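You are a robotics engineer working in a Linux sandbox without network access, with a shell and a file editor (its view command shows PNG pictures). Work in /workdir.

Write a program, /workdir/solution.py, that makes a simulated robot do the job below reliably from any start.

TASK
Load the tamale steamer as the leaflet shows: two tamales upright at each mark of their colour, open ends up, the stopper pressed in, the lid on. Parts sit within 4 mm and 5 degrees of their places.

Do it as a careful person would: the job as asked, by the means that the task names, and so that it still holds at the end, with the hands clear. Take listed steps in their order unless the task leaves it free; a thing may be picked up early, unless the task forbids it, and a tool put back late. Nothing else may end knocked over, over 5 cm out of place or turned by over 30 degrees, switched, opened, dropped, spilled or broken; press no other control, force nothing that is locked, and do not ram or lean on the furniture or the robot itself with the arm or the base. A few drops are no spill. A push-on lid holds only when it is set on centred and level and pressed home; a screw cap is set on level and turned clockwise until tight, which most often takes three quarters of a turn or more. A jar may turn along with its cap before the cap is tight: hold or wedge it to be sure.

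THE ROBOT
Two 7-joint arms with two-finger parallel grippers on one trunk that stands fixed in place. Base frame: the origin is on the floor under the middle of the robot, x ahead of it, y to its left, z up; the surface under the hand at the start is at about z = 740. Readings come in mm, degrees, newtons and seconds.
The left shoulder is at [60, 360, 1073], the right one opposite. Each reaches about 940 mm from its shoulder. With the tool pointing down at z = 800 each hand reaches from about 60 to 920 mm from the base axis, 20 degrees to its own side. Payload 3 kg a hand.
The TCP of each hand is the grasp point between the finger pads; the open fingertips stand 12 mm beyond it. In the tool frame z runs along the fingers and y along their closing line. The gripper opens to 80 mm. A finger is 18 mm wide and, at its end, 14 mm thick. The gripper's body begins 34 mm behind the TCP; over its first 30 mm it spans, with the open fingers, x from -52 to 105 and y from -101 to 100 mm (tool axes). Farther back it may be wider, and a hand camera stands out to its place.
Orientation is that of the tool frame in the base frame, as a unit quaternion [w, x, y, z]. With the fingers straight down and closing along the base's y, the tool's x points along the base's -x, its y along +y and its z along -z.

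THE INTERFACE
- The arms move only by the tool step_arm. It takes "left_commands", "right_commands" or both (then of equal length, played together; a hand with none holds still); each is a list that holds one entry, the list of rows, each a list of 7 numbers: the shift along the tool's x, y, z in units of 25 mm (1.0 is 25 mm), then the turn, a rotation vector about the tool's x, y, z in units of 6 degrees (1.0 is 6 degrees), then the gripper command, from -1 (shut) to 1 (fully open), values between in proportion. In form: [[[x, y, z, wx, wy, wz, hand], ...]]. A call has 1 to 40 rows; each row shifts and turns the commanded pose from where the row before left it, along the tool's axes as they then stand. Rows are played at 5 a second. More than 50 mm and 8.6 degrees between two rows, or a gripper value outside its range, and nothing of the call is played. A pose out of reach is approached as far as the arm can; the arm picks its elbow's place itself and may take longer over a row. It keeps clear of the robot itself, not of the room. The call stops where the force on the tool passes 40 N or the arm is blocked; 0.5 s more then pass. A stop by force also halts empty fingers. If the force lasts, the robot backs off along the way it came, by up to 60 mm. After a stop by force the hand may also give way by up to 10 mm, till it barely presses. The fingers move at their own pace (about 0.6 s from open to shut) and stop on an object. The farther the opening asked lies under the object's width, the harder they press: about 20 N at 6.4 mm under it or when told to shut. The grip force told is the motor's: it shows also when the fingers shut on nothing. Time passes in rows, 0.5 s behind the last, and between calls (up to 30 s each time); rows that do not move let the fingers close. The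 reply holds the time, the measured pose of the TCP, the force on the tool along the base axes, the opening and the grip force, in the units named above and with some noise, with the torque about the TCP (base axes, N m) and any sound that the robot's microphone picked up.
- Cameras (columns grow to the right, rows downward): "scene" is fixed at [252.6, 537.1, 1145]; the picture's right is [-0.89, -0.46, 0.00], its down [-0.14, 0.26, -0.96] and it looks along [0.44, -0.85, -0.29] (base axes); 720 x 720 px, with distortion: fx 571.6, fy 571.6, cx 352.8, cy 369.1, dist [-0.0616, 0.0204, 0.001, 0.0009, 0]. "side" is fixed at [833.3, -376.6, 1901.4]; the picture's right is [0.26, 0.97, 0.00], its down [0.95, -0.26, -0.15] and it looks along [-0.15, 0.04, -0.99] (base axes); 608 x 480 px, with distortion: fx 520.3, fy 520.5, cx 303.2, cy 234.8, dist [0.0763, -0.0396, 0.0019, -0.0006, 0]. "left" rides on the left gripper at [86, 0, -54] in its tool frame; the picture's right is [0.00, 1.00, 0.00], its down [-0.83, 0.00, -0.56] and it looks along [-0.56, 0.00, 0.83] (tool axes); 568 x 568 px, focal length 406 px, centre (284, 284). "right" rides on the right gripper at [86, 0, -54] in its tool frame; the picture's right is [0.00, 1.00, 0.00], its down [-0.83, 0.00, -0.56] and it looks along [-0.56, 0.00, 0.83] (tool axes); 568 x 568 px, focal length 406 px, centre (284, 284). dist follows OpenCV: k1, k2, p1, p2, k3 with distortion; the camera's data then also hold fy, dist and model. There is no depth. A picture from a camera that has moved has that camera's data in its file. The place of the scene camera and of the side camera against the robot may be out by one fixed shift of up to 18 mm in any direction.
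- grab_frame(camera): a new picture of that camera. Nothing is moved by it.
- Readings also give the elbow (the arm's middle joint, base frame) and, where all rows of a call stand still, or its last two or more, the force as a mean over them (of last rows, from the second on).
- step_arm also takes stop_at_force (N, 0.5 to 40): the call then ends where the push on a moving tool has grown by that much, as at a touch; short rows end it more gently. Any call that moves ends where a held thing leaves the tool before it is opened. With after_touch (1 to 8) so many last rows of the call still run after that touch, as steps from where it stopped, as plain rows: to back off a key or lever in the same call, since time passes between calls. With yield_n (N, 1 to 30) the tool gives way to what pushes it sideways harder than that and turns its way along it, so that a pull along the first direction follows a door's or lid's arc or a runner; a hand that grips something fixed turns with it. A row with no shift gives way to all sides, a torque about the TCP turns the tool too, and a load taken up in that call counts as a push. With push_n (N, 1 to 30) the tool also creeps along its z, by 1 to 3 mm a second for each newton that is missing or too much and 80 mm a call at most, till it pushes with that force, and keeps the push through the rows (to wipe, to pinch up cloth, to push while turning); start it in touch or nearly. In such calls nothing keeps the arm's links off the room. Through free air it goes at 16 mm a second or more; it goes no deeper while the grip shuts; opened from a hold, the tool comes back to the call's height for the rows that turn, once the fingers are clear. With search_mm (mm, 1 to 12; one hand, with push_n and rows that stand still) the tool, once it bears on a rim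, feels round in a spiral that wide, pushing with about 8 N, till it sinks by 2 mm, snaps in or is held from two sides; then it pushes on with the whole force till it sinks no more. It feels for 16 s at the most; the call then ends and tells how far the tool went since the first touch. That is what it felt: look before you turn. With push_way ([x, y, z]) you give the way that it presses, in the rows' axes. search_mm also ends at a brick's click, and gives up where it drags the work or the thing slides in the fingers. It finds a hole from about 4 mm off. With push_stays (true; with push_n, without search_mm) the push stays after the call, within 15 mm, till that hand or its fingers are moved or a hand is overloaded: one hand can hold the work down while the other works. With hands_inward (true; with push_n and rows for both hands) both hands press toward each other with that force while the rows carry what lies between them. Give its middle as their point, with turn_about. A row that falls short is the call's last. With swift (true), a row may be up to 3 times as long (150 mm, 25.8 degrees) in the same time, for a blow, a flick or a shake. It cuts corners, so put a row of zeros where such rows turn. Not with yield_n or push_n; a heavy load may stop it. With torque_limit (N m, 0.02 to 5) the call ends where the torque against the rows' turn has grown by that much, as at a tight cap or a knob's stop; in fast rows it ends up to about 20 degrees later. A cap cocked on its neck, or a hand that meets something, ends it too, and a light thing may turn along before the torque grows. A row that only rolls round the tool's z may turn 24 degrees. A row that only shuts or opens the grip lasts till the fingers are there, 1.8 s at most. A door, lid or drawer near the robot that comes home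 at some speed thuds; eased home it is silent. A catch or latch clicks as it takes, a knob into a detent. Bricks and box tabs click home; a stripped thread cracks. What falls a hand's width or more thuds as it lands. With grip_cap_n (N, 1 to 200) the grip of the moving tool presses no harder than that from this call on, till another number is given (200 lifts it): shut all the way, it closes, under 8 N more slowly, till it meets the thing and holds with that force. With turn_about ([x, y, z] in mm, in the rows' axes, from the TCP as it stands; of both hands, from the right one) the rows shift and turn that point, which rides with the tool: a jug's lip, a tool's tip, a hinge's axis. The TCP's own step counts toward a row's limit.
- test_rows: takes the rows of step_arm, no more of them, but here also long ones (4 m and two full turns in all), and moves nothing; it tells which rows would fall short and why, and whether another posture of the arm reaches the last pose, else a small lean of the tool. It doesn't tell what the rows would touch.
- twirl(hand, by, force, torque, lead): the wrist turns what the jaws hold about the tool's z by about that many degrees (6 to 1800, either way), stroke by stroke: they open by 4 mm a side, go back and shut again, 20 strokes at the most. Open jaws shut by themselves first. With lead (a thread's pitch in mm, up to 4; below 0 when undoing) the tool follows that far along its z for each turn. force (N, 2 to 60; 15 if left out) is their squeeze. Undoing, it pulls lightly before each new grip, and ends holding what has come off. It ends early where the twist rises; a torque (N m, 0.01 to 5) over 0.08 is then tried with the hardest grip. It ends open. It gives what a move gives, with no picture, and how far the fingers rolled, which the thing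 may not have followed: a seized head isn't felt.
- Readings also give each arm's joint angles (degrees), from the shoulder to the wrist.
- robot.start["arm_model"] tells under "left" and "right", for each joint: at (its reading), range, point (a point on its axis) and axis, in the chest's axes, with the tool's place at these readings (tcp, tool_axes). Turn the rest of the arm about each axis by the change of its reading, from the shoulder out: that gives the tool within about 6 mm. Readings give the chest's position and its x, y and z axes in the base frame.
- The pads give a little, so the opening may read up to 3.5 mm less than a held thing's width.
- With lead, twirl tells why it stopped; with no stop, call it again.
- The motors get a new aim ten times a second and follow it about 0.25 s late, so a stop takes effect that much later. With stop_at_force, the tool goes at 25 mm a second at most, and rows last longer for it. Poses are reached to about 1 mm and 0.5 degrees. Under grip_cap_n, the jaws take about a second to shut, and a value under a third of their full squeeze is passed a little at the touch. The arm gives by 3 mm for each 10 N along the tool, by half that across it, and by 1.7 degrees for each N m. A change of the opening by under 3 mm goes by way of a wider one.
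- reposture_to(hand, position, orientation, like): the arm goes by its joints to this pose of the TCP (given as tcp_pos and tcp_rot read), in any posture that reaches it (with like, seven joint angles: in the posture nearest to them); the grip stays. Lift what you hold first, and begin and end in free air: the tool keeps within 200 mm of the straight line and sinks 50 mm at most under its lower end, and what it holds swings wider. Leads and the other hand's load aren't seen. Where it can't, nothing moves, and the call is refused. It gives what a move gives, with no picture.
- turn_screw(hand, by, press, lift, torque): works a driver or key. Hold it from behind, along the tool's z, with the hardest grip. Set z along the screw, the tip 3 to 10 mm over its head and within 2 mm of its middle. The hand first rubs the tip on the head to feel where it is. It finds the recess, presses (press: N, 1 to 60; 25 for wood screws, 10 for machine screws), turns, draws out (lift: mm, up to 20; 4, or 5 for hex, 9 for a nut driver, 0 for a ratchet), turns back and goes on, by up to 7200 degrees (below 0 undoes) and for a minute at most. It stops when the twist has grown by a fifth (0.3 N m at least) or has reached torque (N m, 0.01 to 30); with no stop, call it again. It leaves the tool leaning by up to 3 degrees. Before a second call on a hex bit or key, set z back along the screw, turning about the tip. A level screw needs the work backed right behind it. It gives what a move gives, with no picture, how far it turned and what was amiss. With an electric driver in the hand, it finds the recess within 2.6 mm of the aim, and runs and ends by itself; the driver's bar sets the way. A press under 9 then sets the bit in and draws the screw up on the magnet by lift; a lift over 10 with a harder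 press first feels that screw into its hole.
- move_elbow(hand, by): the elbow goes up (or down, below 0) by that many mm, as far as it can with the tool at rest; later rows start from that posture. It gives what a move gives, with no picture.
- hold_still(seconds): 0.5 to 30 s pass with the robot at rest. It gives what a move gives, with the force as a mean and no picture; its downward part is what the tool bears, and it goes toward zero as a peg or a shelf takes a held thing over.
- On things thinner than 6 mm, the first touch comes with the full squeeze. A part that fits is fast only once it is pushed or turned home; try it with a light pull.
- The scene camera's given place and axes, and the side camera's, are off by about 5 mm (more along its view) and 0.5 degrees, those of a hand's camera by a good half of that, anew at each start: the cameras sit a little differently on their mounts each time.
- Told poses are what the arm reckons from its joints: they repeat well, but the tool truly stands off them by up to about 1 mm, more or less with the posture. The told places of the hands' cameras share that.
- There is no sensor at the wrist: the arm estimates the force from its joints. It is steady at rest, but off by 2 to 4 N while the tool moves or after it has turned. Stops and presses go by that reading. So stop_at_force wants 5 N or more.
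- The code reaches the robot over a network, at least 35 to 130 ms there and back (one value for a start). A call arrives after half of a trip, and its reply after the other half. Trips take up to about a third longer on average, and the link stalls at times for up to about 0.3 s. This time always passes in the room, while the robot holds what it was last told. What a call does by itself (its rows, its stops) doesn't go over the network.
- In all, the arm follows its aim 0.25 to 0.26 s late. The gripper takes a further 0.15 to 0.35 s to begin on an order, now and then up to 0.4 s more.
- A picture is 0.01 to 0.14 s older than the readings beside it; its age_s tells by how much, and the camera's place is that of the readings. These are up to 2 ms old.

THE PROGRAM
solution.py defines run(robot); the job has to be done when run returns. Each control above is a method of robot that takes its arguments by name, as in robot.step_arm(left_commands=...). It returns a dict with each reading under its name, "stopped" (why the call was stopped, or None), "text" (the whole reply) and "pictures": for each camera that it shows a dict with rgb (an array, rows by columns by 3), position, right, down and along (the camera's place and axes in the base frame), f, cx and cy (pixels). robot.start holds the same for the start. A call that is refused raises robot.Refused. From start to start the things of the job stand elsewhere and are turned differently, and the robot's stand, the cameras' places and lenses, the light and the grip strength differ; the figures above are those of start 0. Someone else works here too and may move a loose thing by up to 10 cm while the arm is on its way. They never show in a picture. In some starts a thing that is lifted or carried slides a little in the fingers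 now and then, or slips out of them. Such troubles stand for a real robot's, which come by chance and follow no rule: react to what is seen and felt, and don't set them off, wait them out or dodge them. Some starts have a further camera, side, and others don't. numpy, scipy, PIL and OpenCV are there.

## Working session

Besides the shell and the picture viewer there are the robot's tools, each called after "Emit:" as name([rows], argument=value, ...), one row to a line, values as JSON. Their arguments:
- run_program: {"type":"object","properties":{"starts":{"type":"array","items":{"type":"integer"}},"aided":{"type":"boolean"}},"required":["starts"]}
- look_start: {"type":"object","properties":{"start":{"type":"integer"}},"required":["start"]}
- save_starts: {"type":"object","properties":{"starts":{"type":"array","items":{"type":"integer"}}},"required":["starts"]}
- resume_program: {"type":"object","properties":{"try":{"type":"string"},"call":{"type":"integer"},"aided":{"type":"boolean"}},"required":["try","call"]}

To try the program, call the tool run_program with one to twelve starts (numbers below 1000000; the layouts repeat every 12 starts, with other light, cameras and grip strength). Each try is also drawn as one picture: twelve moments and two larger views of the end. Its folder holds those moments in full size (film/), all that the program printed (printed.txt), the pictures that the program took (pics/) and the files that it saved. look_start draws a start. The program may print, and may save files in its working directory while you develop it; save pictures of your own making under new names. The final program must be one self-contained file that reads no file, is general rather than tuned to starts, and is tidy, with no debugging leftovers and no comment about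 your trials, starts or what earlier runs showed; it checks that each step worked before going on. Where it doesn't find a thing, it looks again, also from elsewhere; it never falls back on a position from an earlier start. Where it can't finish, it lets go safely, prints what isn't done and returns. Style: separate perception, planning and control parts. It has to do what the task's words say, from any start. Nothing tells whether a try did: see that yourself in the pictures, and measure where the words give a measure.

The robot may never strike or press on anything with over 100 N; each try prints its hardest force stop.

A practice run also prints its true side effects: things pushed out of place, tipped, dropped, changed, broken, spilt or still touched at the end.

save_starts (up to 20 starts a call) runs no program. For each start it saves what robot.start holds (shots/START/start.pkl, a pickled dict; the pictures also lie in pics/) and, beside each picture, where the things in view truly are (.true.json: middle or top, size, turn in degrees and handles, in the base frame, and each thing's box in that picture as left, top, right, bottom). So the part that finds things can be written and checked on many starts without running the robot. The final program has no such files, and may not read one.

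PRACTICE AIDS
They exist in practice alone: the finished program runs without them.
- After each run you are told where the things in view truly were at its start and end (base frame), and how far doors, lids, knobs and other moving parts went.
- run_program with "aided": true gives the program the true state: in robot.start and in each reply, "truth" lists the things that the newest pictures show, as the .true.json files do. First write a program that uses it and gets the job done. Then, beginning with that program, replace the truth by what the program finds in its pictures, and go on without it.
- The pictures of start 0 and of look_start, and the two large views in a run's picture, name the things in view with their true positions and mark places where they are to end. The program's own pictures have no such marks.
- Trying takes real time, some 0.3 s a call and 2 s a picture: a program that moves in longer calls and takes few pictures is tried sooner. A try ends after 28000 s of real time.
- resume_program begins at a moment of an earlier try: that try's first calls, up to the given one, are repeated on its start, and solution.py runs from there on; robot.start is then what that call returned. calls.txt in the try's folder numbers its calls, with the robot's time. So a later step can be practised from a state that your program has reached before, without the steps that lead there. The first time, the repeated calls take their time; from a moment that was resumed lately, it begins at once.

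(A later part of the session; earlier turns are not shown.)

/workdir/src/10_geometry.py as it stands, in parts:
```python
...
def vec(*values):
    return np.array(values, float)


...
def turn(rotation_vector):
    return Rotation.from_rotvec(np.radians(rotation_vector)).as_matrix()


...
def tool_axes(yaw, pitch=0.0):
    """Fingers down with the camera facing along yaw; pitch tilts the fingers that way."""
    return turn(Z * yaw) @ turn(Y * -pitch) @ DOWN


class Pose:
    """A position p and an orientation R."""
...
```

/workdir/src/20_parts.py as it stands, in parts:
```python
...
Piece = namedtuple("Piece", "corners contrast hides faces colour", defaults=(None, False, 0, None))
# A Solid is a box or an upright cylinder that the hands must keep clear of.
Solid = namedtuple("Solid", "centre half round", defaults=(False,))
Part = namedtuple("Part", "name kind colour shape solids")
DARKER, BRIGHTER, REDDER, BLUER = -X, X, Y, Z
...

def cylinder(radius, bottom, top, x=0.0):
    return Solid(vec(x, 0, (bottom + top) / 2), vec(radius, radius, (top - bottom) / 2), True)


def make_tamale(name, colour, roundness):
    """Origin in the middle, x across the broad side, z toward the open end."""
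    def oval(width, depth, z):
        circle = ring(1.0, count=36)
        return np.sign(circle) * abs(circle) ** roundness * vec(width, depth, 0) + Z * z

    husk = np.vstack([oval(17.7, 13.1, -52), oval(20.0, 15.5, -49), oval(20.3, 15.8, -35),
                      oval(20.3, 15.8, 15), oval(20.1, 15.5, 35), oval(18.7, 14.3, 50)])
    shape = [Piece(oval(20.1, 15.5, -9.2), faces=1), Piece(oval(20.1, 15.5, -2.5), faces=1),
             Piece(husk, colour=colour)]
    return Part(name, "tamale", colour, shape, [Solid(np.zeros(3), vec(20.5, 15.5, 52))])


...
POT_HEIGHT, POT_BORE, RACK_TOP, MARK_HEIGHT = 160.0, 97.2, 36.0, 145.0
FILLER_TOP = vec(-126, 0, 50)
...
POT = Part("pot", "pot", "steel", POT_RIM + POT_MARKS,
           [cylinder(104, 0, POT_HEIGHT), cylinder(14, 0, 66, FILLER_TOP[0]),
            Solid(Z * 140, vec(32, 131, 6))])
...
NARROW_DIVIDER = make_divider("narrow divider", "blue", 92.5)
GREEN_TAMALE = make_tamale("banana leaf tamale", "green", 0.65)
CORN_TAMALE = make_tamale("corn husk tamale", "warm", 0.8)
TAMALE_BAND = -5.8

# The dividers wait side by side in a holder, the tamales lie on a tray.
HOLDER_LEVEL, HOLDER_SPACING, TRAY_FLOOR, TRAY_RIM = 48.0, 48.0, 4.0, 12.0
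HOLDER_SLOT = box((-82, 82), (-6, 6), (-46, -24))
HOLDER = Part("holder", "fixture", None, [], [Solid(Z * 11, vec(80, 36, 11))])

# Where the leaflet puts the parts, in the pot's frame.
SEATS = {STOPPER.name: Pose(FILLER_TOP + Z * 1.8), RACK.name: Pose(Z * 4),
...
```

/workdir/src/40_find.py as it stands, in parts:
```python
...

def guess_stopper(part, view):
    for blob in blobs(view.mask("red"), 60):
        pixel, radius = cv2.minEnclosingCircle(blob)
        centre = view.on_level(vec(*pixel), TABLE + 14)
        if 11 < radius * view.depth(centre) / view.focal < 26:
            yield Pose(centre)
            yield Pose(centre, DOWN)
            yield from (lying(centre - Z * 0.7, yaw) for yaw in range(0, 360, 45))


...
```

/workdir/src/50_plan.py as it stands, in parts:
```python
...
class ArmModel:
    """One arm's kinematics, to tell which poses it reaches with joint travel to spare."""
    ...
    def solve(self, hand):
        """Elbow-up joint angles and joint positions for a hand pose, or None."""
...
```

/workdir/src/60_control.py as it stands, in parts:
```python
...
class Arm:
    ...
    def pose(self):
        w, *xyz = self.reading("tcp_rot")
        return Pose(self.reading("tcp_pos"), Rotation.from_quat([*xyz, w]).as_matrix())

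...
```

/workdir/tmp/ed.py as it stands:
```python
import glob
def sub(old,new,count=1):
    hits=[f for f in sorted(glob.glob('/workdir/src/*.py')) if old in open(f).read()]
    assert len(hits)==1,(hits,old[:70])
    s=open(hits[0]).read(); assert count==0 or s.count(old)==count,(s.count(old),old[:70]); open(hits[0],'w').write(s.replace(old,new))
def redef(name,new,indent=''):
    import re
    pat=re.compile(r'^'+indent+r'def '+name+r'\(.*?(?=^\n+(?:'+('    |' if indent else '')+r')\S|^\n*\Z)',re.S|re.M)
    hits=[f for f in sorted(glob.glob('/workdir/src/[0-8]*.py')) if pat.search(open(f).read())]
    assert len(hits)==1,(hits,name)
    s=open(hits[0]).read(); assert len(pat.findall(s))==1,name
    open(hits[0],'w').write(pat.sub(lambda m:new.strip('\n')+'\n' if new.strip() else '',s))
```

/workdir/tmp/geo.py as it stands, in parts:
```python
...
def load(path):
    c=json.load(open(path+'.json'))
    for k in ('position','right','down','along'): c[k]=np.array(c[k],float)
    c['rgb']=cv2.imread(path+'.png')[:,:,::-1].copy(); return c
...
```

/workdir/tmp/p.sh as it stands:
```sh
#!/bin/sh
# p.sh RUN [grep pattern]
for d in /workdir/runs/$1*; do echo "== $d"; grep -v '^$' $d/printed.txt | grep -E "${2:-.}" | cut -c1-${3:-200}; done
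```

```bash
cd /workdir; ls runs/014_start21 runs/014_start21/film; nproc; free -g | head -2; cat tmp/data.py; tmp/p.sh 014_start21 . 170 | head -120
```

```text
runs/014_start21:
calls.txt
film
film.png
log.pkl
pics
printed.txt
solution.py

runs/014_start21/film:
00_0s.png
01_37s.png
02_75s.png
03_127s.png
04_181s.png
05_259s.png
06_363s.png
07_504s.png
08_657s.png
09_813s.png
10_954s.png
11_1106s.png
2
               total        used        free      shared  buff/cache   available
Mem:               3           0           3           0           0           3
import pickle,glob,os,numpy as np
from geo import load
def shots(run,label=None):
    d='/workdir/runs/'+run
    L=pickle.load(open(d+'/log.pkl','rb'))
    F=[f[:-4] for f in sorted(glob.glob(d+'/pics/*.png'),key=lambda f:int(os.path.basename(f).split('_')[0])) if not os.path.basename(f).startswith('000')]
    F=F[len(F)-len(L):]
    for e,f in zip(L,F):
        assert f.endswith(e['cam']),(f,e['cam'],len(F),len(L))
        e['file']=f
    return [e for e in L if label is None or e['label'] in label.split(',')]
def tr(e,name): return [t for t in e['truth'] if name in t['name']]
if __name__=='__main__':
    import sys
    for r in sys.argv[1].split(','):
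        print(' '.join(e['file']+'.png' for e in shots(r,sys.argv[2])))
== /workdir/runs/014_start21
  [0 0] STEP finding the pot and the parts
  [16 31] pot [ 764.9 -240.4  740. ] 0.1 [ 0.8  2.3 -7.2  0.1 -0.1  0.1] dict_values([[135, 315], [45, 225]]) []
  [16 31] STEP stopper
  [37 67] grip stoppe [ 629.5 -241.3  820.3] yaw 64 tilt 5.7 err [-0.5 -0.3  0.3] (114.0 0) [ 6.7 -0.1  6.8] sup 0.96
accept stopper [-0.9  0.5  1.3] 1.7301110909698632 0.7464796634136155 1.0
  [44 77] STEP rack
  [56 96] grip rack [ 765.1 -239.5  951.9] yaw 11 tilt 0.3 err [ 0.1 -0.5 -0.1] (9.0 0) [-0.3 -0.  56.4] sup 0.85
  [65 114] pot [ 765.1 -239.8  740.1] -0.2
accept rack [ 0.2 -1.6  4.5] 1.7154976811112213 0.8221343873517787 1.0
  [65 114] STEP wide divider
  [76 136] grip wide d [590.8  -9.9 939.2] yaw -50 tilt 0.1 err [-0.2 -0.9  0.2] (-49.0 0) [-56.3  -0.1  59.9] sup 0.93
  [85 150] grip wide d [ 765.1 -239.3  962. ] yaw -90 tilt 0.1 err [ 0.1 -0.3  0. ] (-90.0 0) [-16.2  -0.1  38.3] sup 0.86
  [93 168] pot [ 765.1 -239.7  740.3] -0.2
accept wide divider [-0.6  0.3  0.7] 8.537736462515939e-07 0.6652360515021459 1.0
  [93 168] STEP narrow divider
  [103 190] grip narrow [589.9  -9.8 938.5] yaw -50 tilt 0.5 err [-0.1 -0.8  0.5] (-49.0 0) [-55.   -0.   60.3] sup 0.98
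  [116 210] grip narrow [ 765.6 -239.7  963.3] yaw -180 tilt 0.8 err [-0.4 -0.7  0.3] (-180.0 0) [-15.5  -0.1  37.2] sup 0.87
  [124 232] !! reposture_to left [422.1, 381.3, 1098.5] [ -4. -34.   0. 148.   0.  67.  -4.] []
  [126 237] pot [ 765.2 -239.8  740.2] -0.2
accept narrow divider [-0.8  0.3  1.2] 8.537736462515939e-07 0.8733624454148472 1.0
  [126 237] STEP banana leaf tamale 1
  [165 302] grip banana [ 709.1 -216.9  970.7] yaw 134 tilt 1.1 err [ 0.1 -0.9  1.7] (134.0 1) [ 1.2 -0.  51.5] sup 0.75
  [175 319] pot [ 764.7 -239.7  740.2] 0.1
  [175 319] seats [-0.6  0.4] y-1 t0
  [175 319] STEP banana leaf tamale 2
  [211 383] grip banana [ 741.  -181.2  974.8] yaw 135 tilt 0.6 err [ 0.  -0.2  0.8] (136.0 0) [ 1.  -0.  48.9] sup 0.73
  [225 404] pot [ 765.  -239.1  739.9] -0.1
  [225 404] seats [-0.2  0.4] y0 t0 [1.3 1.8] y1 t0
  [225 404] STEP banana leaf tamale 3
  [257 465] !! reposture_to right [418.7, -400.4, 1098.3] [ -7. -35.   0. 148.   0.  67.  -7.] []
  [266 481] grip banana [ 823.6 -264.   972.6] yaw 135 tilt 0.8 err [-0.4 -1.  -0.4] (134.0 0) [ 0.   0.3 50.2] sup 0.66
  [277 499] pot [ 765.6 -239.2  740.1] 0.2
  [277 499] seats [-0.2 -0.2] y-0 t0 [-0.  2.] y-0 t0 [1.7 1.7] y1 t0
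  [277 499] STEP banana leaf tamale 4
  [306 558] !! reposture_to right [419.3, -399.6, 1100.3] [ -6. -35.   0. 148.   0.  67.  -6.] []
  [316 575] grip banana [ 790.5 -296.   974. ] yaw 135 tilt 1.0 err [-0.5 -0.  -1. ] (136.0 0) [-0.2 -0.3 50.6] sup 0.68
  [326 592] pot [ 765.3 -239.2  740.2] 0.2
  [326 592] seats [-0.5 -0.4] y-0 t0 [0.2 2.3] y-0 t0 [1.5 1.9] y1 t0 [ 1.5 -0. ] y1 t0
  [326 592] STEP corn husk tamale 1
  [353 648] !! reposture_to right [419.1, -399.7, 1100.3] [ -6. -35.  -0. 148.  -0.  67.  -6.] []
  [365 665] grip corn h [ 788.9 -181.7  976. ] yaw 45 tilt 0.2 err [-0.1 -0.7  1. ] (45.0 0) [ 1.3  0.2 48.9] sup 0.91
  [377 685] pot [ 765.5 -238.4  740.1] 0.5
  [377 685] seats [-0.8  0. ] y0 t0 [0.1 1.9] y-1 t0 [1.3 1.9] y-1 t0 [0.9 1.6] y1 t0 [ 1.8 -0.3] y0 t0
  [377 685] STEP corn husk tamale 2
  [386 704] !! step_arm right [501.0, -58.3, 830.2] [ 18.  22.  16. 130. -12.  30. -17.] ['heard: thud', 'stopped in row 19 (right hand): the held thing left the tool; th
corn husk tamale 2: the corn husk tamale slipped out of the right hand
  [404 745] !! reposture_to right [420.6, -399.8, 1099.1] [ -6. -34.   0. 148.   0.  67.  -6.] []
  [415 763] grip corn h [ 823.  -214.3  974.2] yaw 45 tilt 0.3 err [ 0.  -1.3  1.2] (45.0 0) [ 0.4 -0.3 49. ] sup 0.88
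  [430 786] pot [ 766.6 -238.2  740. ] 0.3
  [430 786] seats [-0.9  0.3] y1 t0 [0.1 2. ] y-0 t0 [1.1 2.1] y-0 t0 [0.9 1.2] y1 t0 [1.2 0.3] y1 t0 [1.5 2.3] y1 t0
  [430 786] STEP corn husk tamale 3
  [436 799] !! step_arm right [704.1, -618.3, 822.6] [-18.  44.  -4.  92.   4.  44.  -9.] ['stopped in row 4 (right hand): the held thing left the tool; the commanded pos
corn husk tamale 3: the corn husk tamale slipped out of the right hand
  [465 847] !! step_arm right [502.9, -62.4, 835.6] [ -36.   53.   60.  122.   -4.   46. -109.] ['stopped in row 16 (right hand): the held thing left the tool; the comman
corn husk tamale 3: the corn husk tamale slipped out of the right hand
  [469 860] !! reposture_to right [420.4, -401.0, 1099.8] [ -6. -34.  -0. 147.   0.  67.  -6.] []
  [487 896] !! reposture_to right [420.2, -400.2, 1100.6] [ -6. -35.   0. 147.  -0.  67.  -6.] []
corn husk tamale 3: the corn husk tamale slipped out of the right hand
  [498 912] !! step_arm right [500.1, -59.2, 886.5] [ 13.  15.  21. 130.  -9.  36.  16.] ['stopped in row 1 (right hand): the held thing left the tool; the commanded pose
clearing the right hand: the right arm was stopped: stopped in row 1 (right hand): the held thing left the tool; the commanded pose is now the measured one
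  [510 929] grip corn h [ 741.9 -296.   976.4] yaw 45 tilt 0.2 err [-0.1 -1.   1.4] (43.0 0) [ 0.2  0.1 47.6] sup 0.91
  [518 945] pot [ 766.5 -238.3  740.1] 0.3
  [518 945] seats [-1.   0.3] y1 t0 [0.1 2.1] y-0 t0 [1.2 2. ] y-0 t0 [0.9 1.3] y1 t0 [1.3 0.2] y1 t0 [1.6 2.3] y1 t0 [-1.3  2.4] y-2 t0
  [518 945] STEP corn husk tamale 4
  [544 1000] !! reposture_to right [418.6, -400.1, 1100.8] [ -6. -35.   0. 148.  -0.  67.  -6.] []
  [556 1018] grip corn h [ 709.4 -263.9  975.2] yaw 45 tilt 0.4 err [-0.6 -0.9  1.2] (47.0 0) [ 0.2 -0.6 47.8] sup 0.91
  [571 1041] pot [ 766.4 -238.3  740. ] 0.3
  [571 1041] seats [-1.   0.2] y1 t0 [0.1 2.2] y-0 t0 [1.3 2. ] y-0 t0 [-1.7  1.2] y2 t0 [0.9 1.4] y1 t0 [1.3 0.1] y1 t0 [1.7 2.4] y1 t0 [-1.5  2.5] y-2 t0
  [571 1041] STEP lid
Traceback (most recent call last):
  File "solution.py", line 1553, in run
    try: _run(_Robot(robot))
         ~~~~^^^^^^^^^^^^^^^
  File "solution.py", line 1491, in run
    while steps and job.attempt(*steps[0]):
                    ~~~~~~~~~~~^^^^^^^^^^^
  File "solution.py", line 1549, in _attempt
    return _att(j, name, step)
  File "solution.py", line 1135, in attempt
    step()
    ~~~~^^
  File "solution.py", line 1130, in <lambda>
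    yield "lid", lambda: self.fit_disc(self.lid)
                         ~~~~~~~~~~~~~^^^^^^^^^^
  File "solution.py", line 1390, in fit_disc
    self.lower_into_pot(self.pot.pose.yaw + 55)
    ~~~~~~~~~~~~~~~~~~~^^^^^^^^^^^^^^^^^^^^^^^^
  File "solution.py", line 1330, in lower_into_pot
    self.measure_grip(arm, [self.view_from_the_side(), arm.look()], 0.35)
    ~~~~~~~~~~~~~~~~~^^^^^^^^^^^^^^^^^^^^^^^^^^^^^^^^^^^^^^^^^^^^^^^^^^^^
  File "solution.py", line 1526, in new
    r = old(self, *a, **k); after(self, r, *a, **k); return r
  File "solution.py", line 1261, in measure_grip
    found = max((fit(views, arm.thing.part.shape, arm.pose * arm.grip, SLIDE, reach, arm.pose)
  File "solution.py", line 1261, in <genexpr>
    found = max((fit(views, arm.thing.part.shape, arm.pose * arm.grip, SLIDE, reach, arm.pose)
                 ~~~^^^^^^^^^^^^^^^^^^^^^^^^^^^^^^^^^^^^^^^^^^^^^^^^^^^^^^^^^^^^^^^^^^^^^^^^^^
  File "solution.py", line 426, in fit
    blocks = [outline_equations(view, shape, pose, pivot, width) for view in views]
              ~~~~~~~~~~~~~~~~~^^^^^^^^^^^^^^^^^^^^^^^^^^^^^^^^^
  File "solution.py", line 404, in outline_equations
    points, normals, offsets, strengths, total = match_outline(view, shape, pose, reach)
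                                                 ~~~~~~~~~~~~~^^^^^^^^^^^^^^^^^^^^^^^^^^
  File "solution.py", line 380, in match_outline
    points, normals = outline(view, corners)
                      ~~~~~~~^^^^^^^^^^^^^^^
  File "solution.py", line 348, in outline
    share = (stations - run[side]) / lengths[side]
                                     ~~~~~~~^^^^^^
IndexError: index 72 is out of bounds for axis 0 with size 72
```

View /workdir/start0/pics/000_side.png

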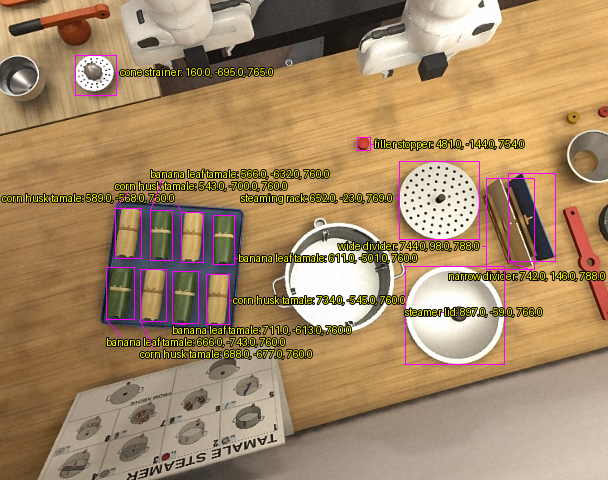

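```bash
cd /workdir && sed -n '380,387p;432,437p;460,466p;476,484p' runs/014_start21/calls.txt | cut -c1-170; grep -l "left the tool" runs/*/printed.txt; grep -h -B0 "slipped out" runs/01[0-3]*/printed.txt | cut -c1-120
```

```text
380 691.7 s step_arm
381 694.5 s step_arm
382 695.5 s step_arm
383 696.5 s step_arm
384 698.2 s step_arm
385 699.7 s step_arm
386 704.2 s step_arm
387 705.0 s step_arm
432 791.0 s grab_frame
433 792.5 s step_arm
434 795.2 s step_arm
435 796.9 s step_arm
436 798.9 s step_arm
437 799.7 s step_arm
460 837.9 s step_arm
461 838.9 s step_arm
462 839.8 s step_arm
463 841.7 s step_arm
464 843.1 s step_arm
465 847.0 s step_arm
466 847.8 s step_arm
476 872.5 s step_arm
477 873.4 s step_arm
478 874.4 s step_arm
479 876.1 s step_arm
480 877.5 s step_arm
481 880.7 s step_arm
482 882.7 s step_arm
483 884.6 s step_arm
484 886.0 s step_arm
runs/007_start0/printed.txt
runs/011_start0/printed.txt
runs/011_start21/printed.txt
runs/012_start21/printed.txt
runs/013_start21/printed.txt
runs/014_start21/printed.txt
stopper: the stopper slipped out of the right hand
--
rack: the rack slipped out of the right hand
--
clearing the right hand: the rack slipped out of the right hand
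--
rack: the rack slipped out of the right hand
--
rack: the rack slipped out of the right hand
--
banana leaf tamale 1: the banana leaf tamale slipped out of the right hand
--
banana leaf tamale 3: the banana leaf tamale slipped out of the right hand
--
banana leaf tamale 4: the banana leaf tamale slipped out of the right hand
```

```bash
cd /workdir && cp -r src tmp/src_v1 && cat > tmp/e1.py <<'EOF'
from ed import *
# ---- parts
sub('''# A Solid is a box or an upright cylinder that the hands must keep clear of.
Solid = namedtuple("Solid", "centre half round", defaults=(False,))
Part = namedtuple("Part", "name kind colour shape solids")''','''# A Solid is a box or an upright cylinder, maybe with a bore, that the hands must keep clear of.
Solid = namedtuple("Solid", "centre half round bore", defaults=(False, 0.0))
# A Part's shape is a list of Pieces; top is what shows of it in the pot, if that differs.
Part = namedtuple("Part", "name kind colour shape solids top", defaults=(None,))''')
sub('''def cylinder(radius, bottom, top, x=0.0):
    return Solid(vec(x, 0, (bottom + top) / 2), vec(radius, radius, (top - bottom) / 2), True)


def make_tamale(name, colour, roundness):''','''def cylinder(radius, bottom, top, x=0.0, bore=0.0):
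    return Solid(vec(x, 0, (bottom + top) / 2), vec(radius, radius, (top - bottom) / 2), True, bore)


def make_tamale(name, colour, roundness, mouth, filling):''')
sub('''    return Part(name, "tamale", colour, shape, [Solid(np.zeros(3), vec(20.5, 15.5, 52))])''',
'''    top = [Piece(oval(*mouth), filling), Piece(husk)]
    return Part(name, "tamale", colour, shape, [Solid(np.zeros(3), vec(20.5, 15.5, 52))], top)''')
sub('''           [cylinder(104, 0, POT_HEIGHT), cylinder(14, 0, 66, FILLER_TOP[0]),''','''           [cylinder(104, 0, POT_HEIGHT, bore=POT_BORE), cylinder(14, 0, 66, FILLER_TOP[0]),''')
sub('"green", 0.65)','"green", 0.65, (16.6, 13.1, 47.5), REDDER)')
sub('"warm", 0.8)','"warm", 0.8, (18.8, 14.6, 51), BRIGHTER)')
sub('''# The dividers wait side by side in a holder, the tamales lie on a tray.''','''# The dividers wait side by side in a holder; the tamales lie on a tray in front of the leaflet.''')
sub('''vec(80, 36, 11))])
''','''vec(80, 36, 11))])
LEAFLET = Part("leaflet", "fixture", None, [], [Solid(vec(20, 0, 150), vec(20, 260, 150))])
''')
# ---- find
sub('''def guess_stopper(part, view):''','''def leaflet_behind(tray):
    """The pose of the leaflet, which leans back from a finger's length behind the tray."""
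    extent = abs(tray.pose.R[0]) @ tray.part.solids[0].half
    return Pose(tray.pose.p + X * (extent + 35), turn(Y * 20))


def guess_stopper(part, view):''')
EOF
cd tmp && python3 e1.py && cat > t2.py <<'EOF'
from lib import *
st=pickle.load(open('/workdir/shots/1/start.pkl','rb'))
for side in ('right','left'):
    m=ArmModel(st,side); print(m.low,m.high)
    for p in ((500,-70),(440,-220),(640,-600)):
      for pitch in (0,-40,50):
        print(side,p,pitch,[y for y in range(-180,180,20) if m.solve(Pose((*p,760 if pitch<50 else 800),tool_axes(y,pitch)))])
for s in range(12):
    T=json.load(open(glob.glob(f'/workdir/shots/{s}/pics/*scene.true.json')[0]))
    T=T if isinstance(T,list) else T.get('things',T)
    print(s,[(t['name'].split()[-1][:3],*np.round(t['centre'][:2]).astype(int).tolist(),int(t['yaw'])) for t in T if any(k in t['name'] for k in('stopper','rack','lid','wide'))],[int(t['yaw']) for t in T if 'tamale' in t['name'] and 'steamer' not in t['name']][:8])
EOF
python3 t2.py
```

```text
[-159.  -94.  -45.   36. -159.  -28. -204.] [159.  94.  45. 158. 159. 174. 114.]
right (500, -70) 0 [-180, -160, -140, -120, -80, -60, -40, -20, 0, 20, 40, 60, 80, 100, 120, 140, 160]
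right (500, -70) -40 [-100, -80, -60, -40, -20, 0, 20, 40, 60, 80, 100, 120, 140, 160]
right (500, -70) 50 [-180, -160, -140, -120, 80, 100, 120, 140, 160]
right (440, -220) 0 [-180, -160, -140, -120, -100, -80, -60, -40, -20, 0, 20, 40, 60, 80, 100, 120, 140, 160]
right (440, -220) -40 [-100, -80, -60, -40, -20, 0, 20, 40, 60, 80, 100, 120, 140, 160]
right (440, -220) 50 [-180, -160, -140, -120, 60, 80, 100, 120, 140, 160]
right (640, -600) 0 [-180, -140, -120, -100, -80, -60, -40, -20, 0, 20, 40, 60, 80, 100, 120, 140, 160]
right (640, -600) -40 [-180, -160, -140, -120, -100, -80, -60, -40, -20, 0, 20, 40, 60, 80, 100, 140]
right (640, -600) 50 [20, 40, 60, 80, 100, 120]
[-159.  -94.  -45.   36. -159.  -28. -204.] [159.  94.  45. 158. 159. 174. 114.]
left (500, -70) 0 [-180, -160, -140, -120, -100, -80, -60, -40, -20, 0, 20, 40, 60, 120, 140, 160]
left (500, -70) -40 [-160, -140, -120, -100, -80, -60, -40, -20, 0, 20, 40, 60, 80, 100, 160]
left (500, -70) 50 [-180, -160, -140, -120, -100, 120, 160]
left (440, -220) 0 [-180, -160, -140, -120, -100, -80, -60, -40, -20, 0, 20, 40, 60, 100, 120, 140, 160]
left (440, -220) -40 [-180, -160, -140, -120, 0, 20, 40, 60, 100, 120, 140, 160]
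left (440, -220) 50 [-160, -140, -120, -40]
left (640, -600) 0 []
left (640, -600) -40 []
left (640, -600) 50 []
0 [('rac', 652, -23, -86), ('div', 744, 98, 2), ('lid', 897, -59, -92), ('sto', 481, -144, 4)] [-107, -111, -108, -110, -107, -111, -108, -110]
1 [('rac', 504, -83, 167), ('div', 804, 154, 12), ('lid', 872, -7, -93), ('sto', 476, -312, 87)] [-104, -108, -105, -107, -104, -108, -105, -107]
2 [('rac', 459, -214, 179), ('div', 617, 116, -36), ('lid', 852, -1, -89), ('sto', 551, -51, 46)] [-92, -96, -93, -95, -92, -96, -93, -95]
3 [('rac', 656, 22, -88), ('div', 696, 153, -3), ('lid', 872, -5, -95), ('sto', 515, -203, -104)] [-100, -104, -101, -103, -100, -104, -101, -103]
4 [('rac', 655, -5, -90), ('div', 708, 138, 16), ('lid', 891, -18, -89), ('sto', 584, -160, 157)] [-103, -107, -104, -106, -103, -107, -104, -106]
5 [('rac', 538, 71, 43), ('div', 785, 145, -1), ('lid', 881, -14, -92), ('sto', 545, -223, 56)] [-85, -89, -86, -88, -85, -89, -86, -88]
6 [('rac', 441, -23, 9), ('div', 777, 141, -5), ('lid', 833, 1, -88), ('sto', 549, -209, 165)] [-115, -119, -116, -118, -115, -119, -116, -118]
7 [('rac', 655, -5, -90), ('div', 660, 131, 12), ('lid', 878, 7, -88), ('sto', 525, -73, -61)] [-82, -86, -83, -85, -82, -86, -83, -85]
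8 [('rac', 655, -5, -90), ('div', 678, 140, 14), ('lid', 870, -16, -89), ('sto', 516, -189, 64)] [-76, -80, -77, -79, -76, -80, -77, -79]
9 [('rac', 396, -89, -1), ('div', 818, 134, 9), ('lid', 875, -20, -90), ('sto', 589, -360, 59)] [-102, -106, -103, -105, -102, -106, -103, -105]
10 [('rac', 434, -112, -22), ('div', 789, 161, 25), ('lid', 861, -11, -86), ('sto', 586, -175, 82)] [-87, -91, -88, -90, -87, -91, -88, -90]
11 [('rac', 655, -5, -90), ('div', 742, 133, 8), ('lid', 875, -20, -90), ('sto', 457, -172, 35)] [-94, -98, -95, -97, -94, -98, -95, -97]
```

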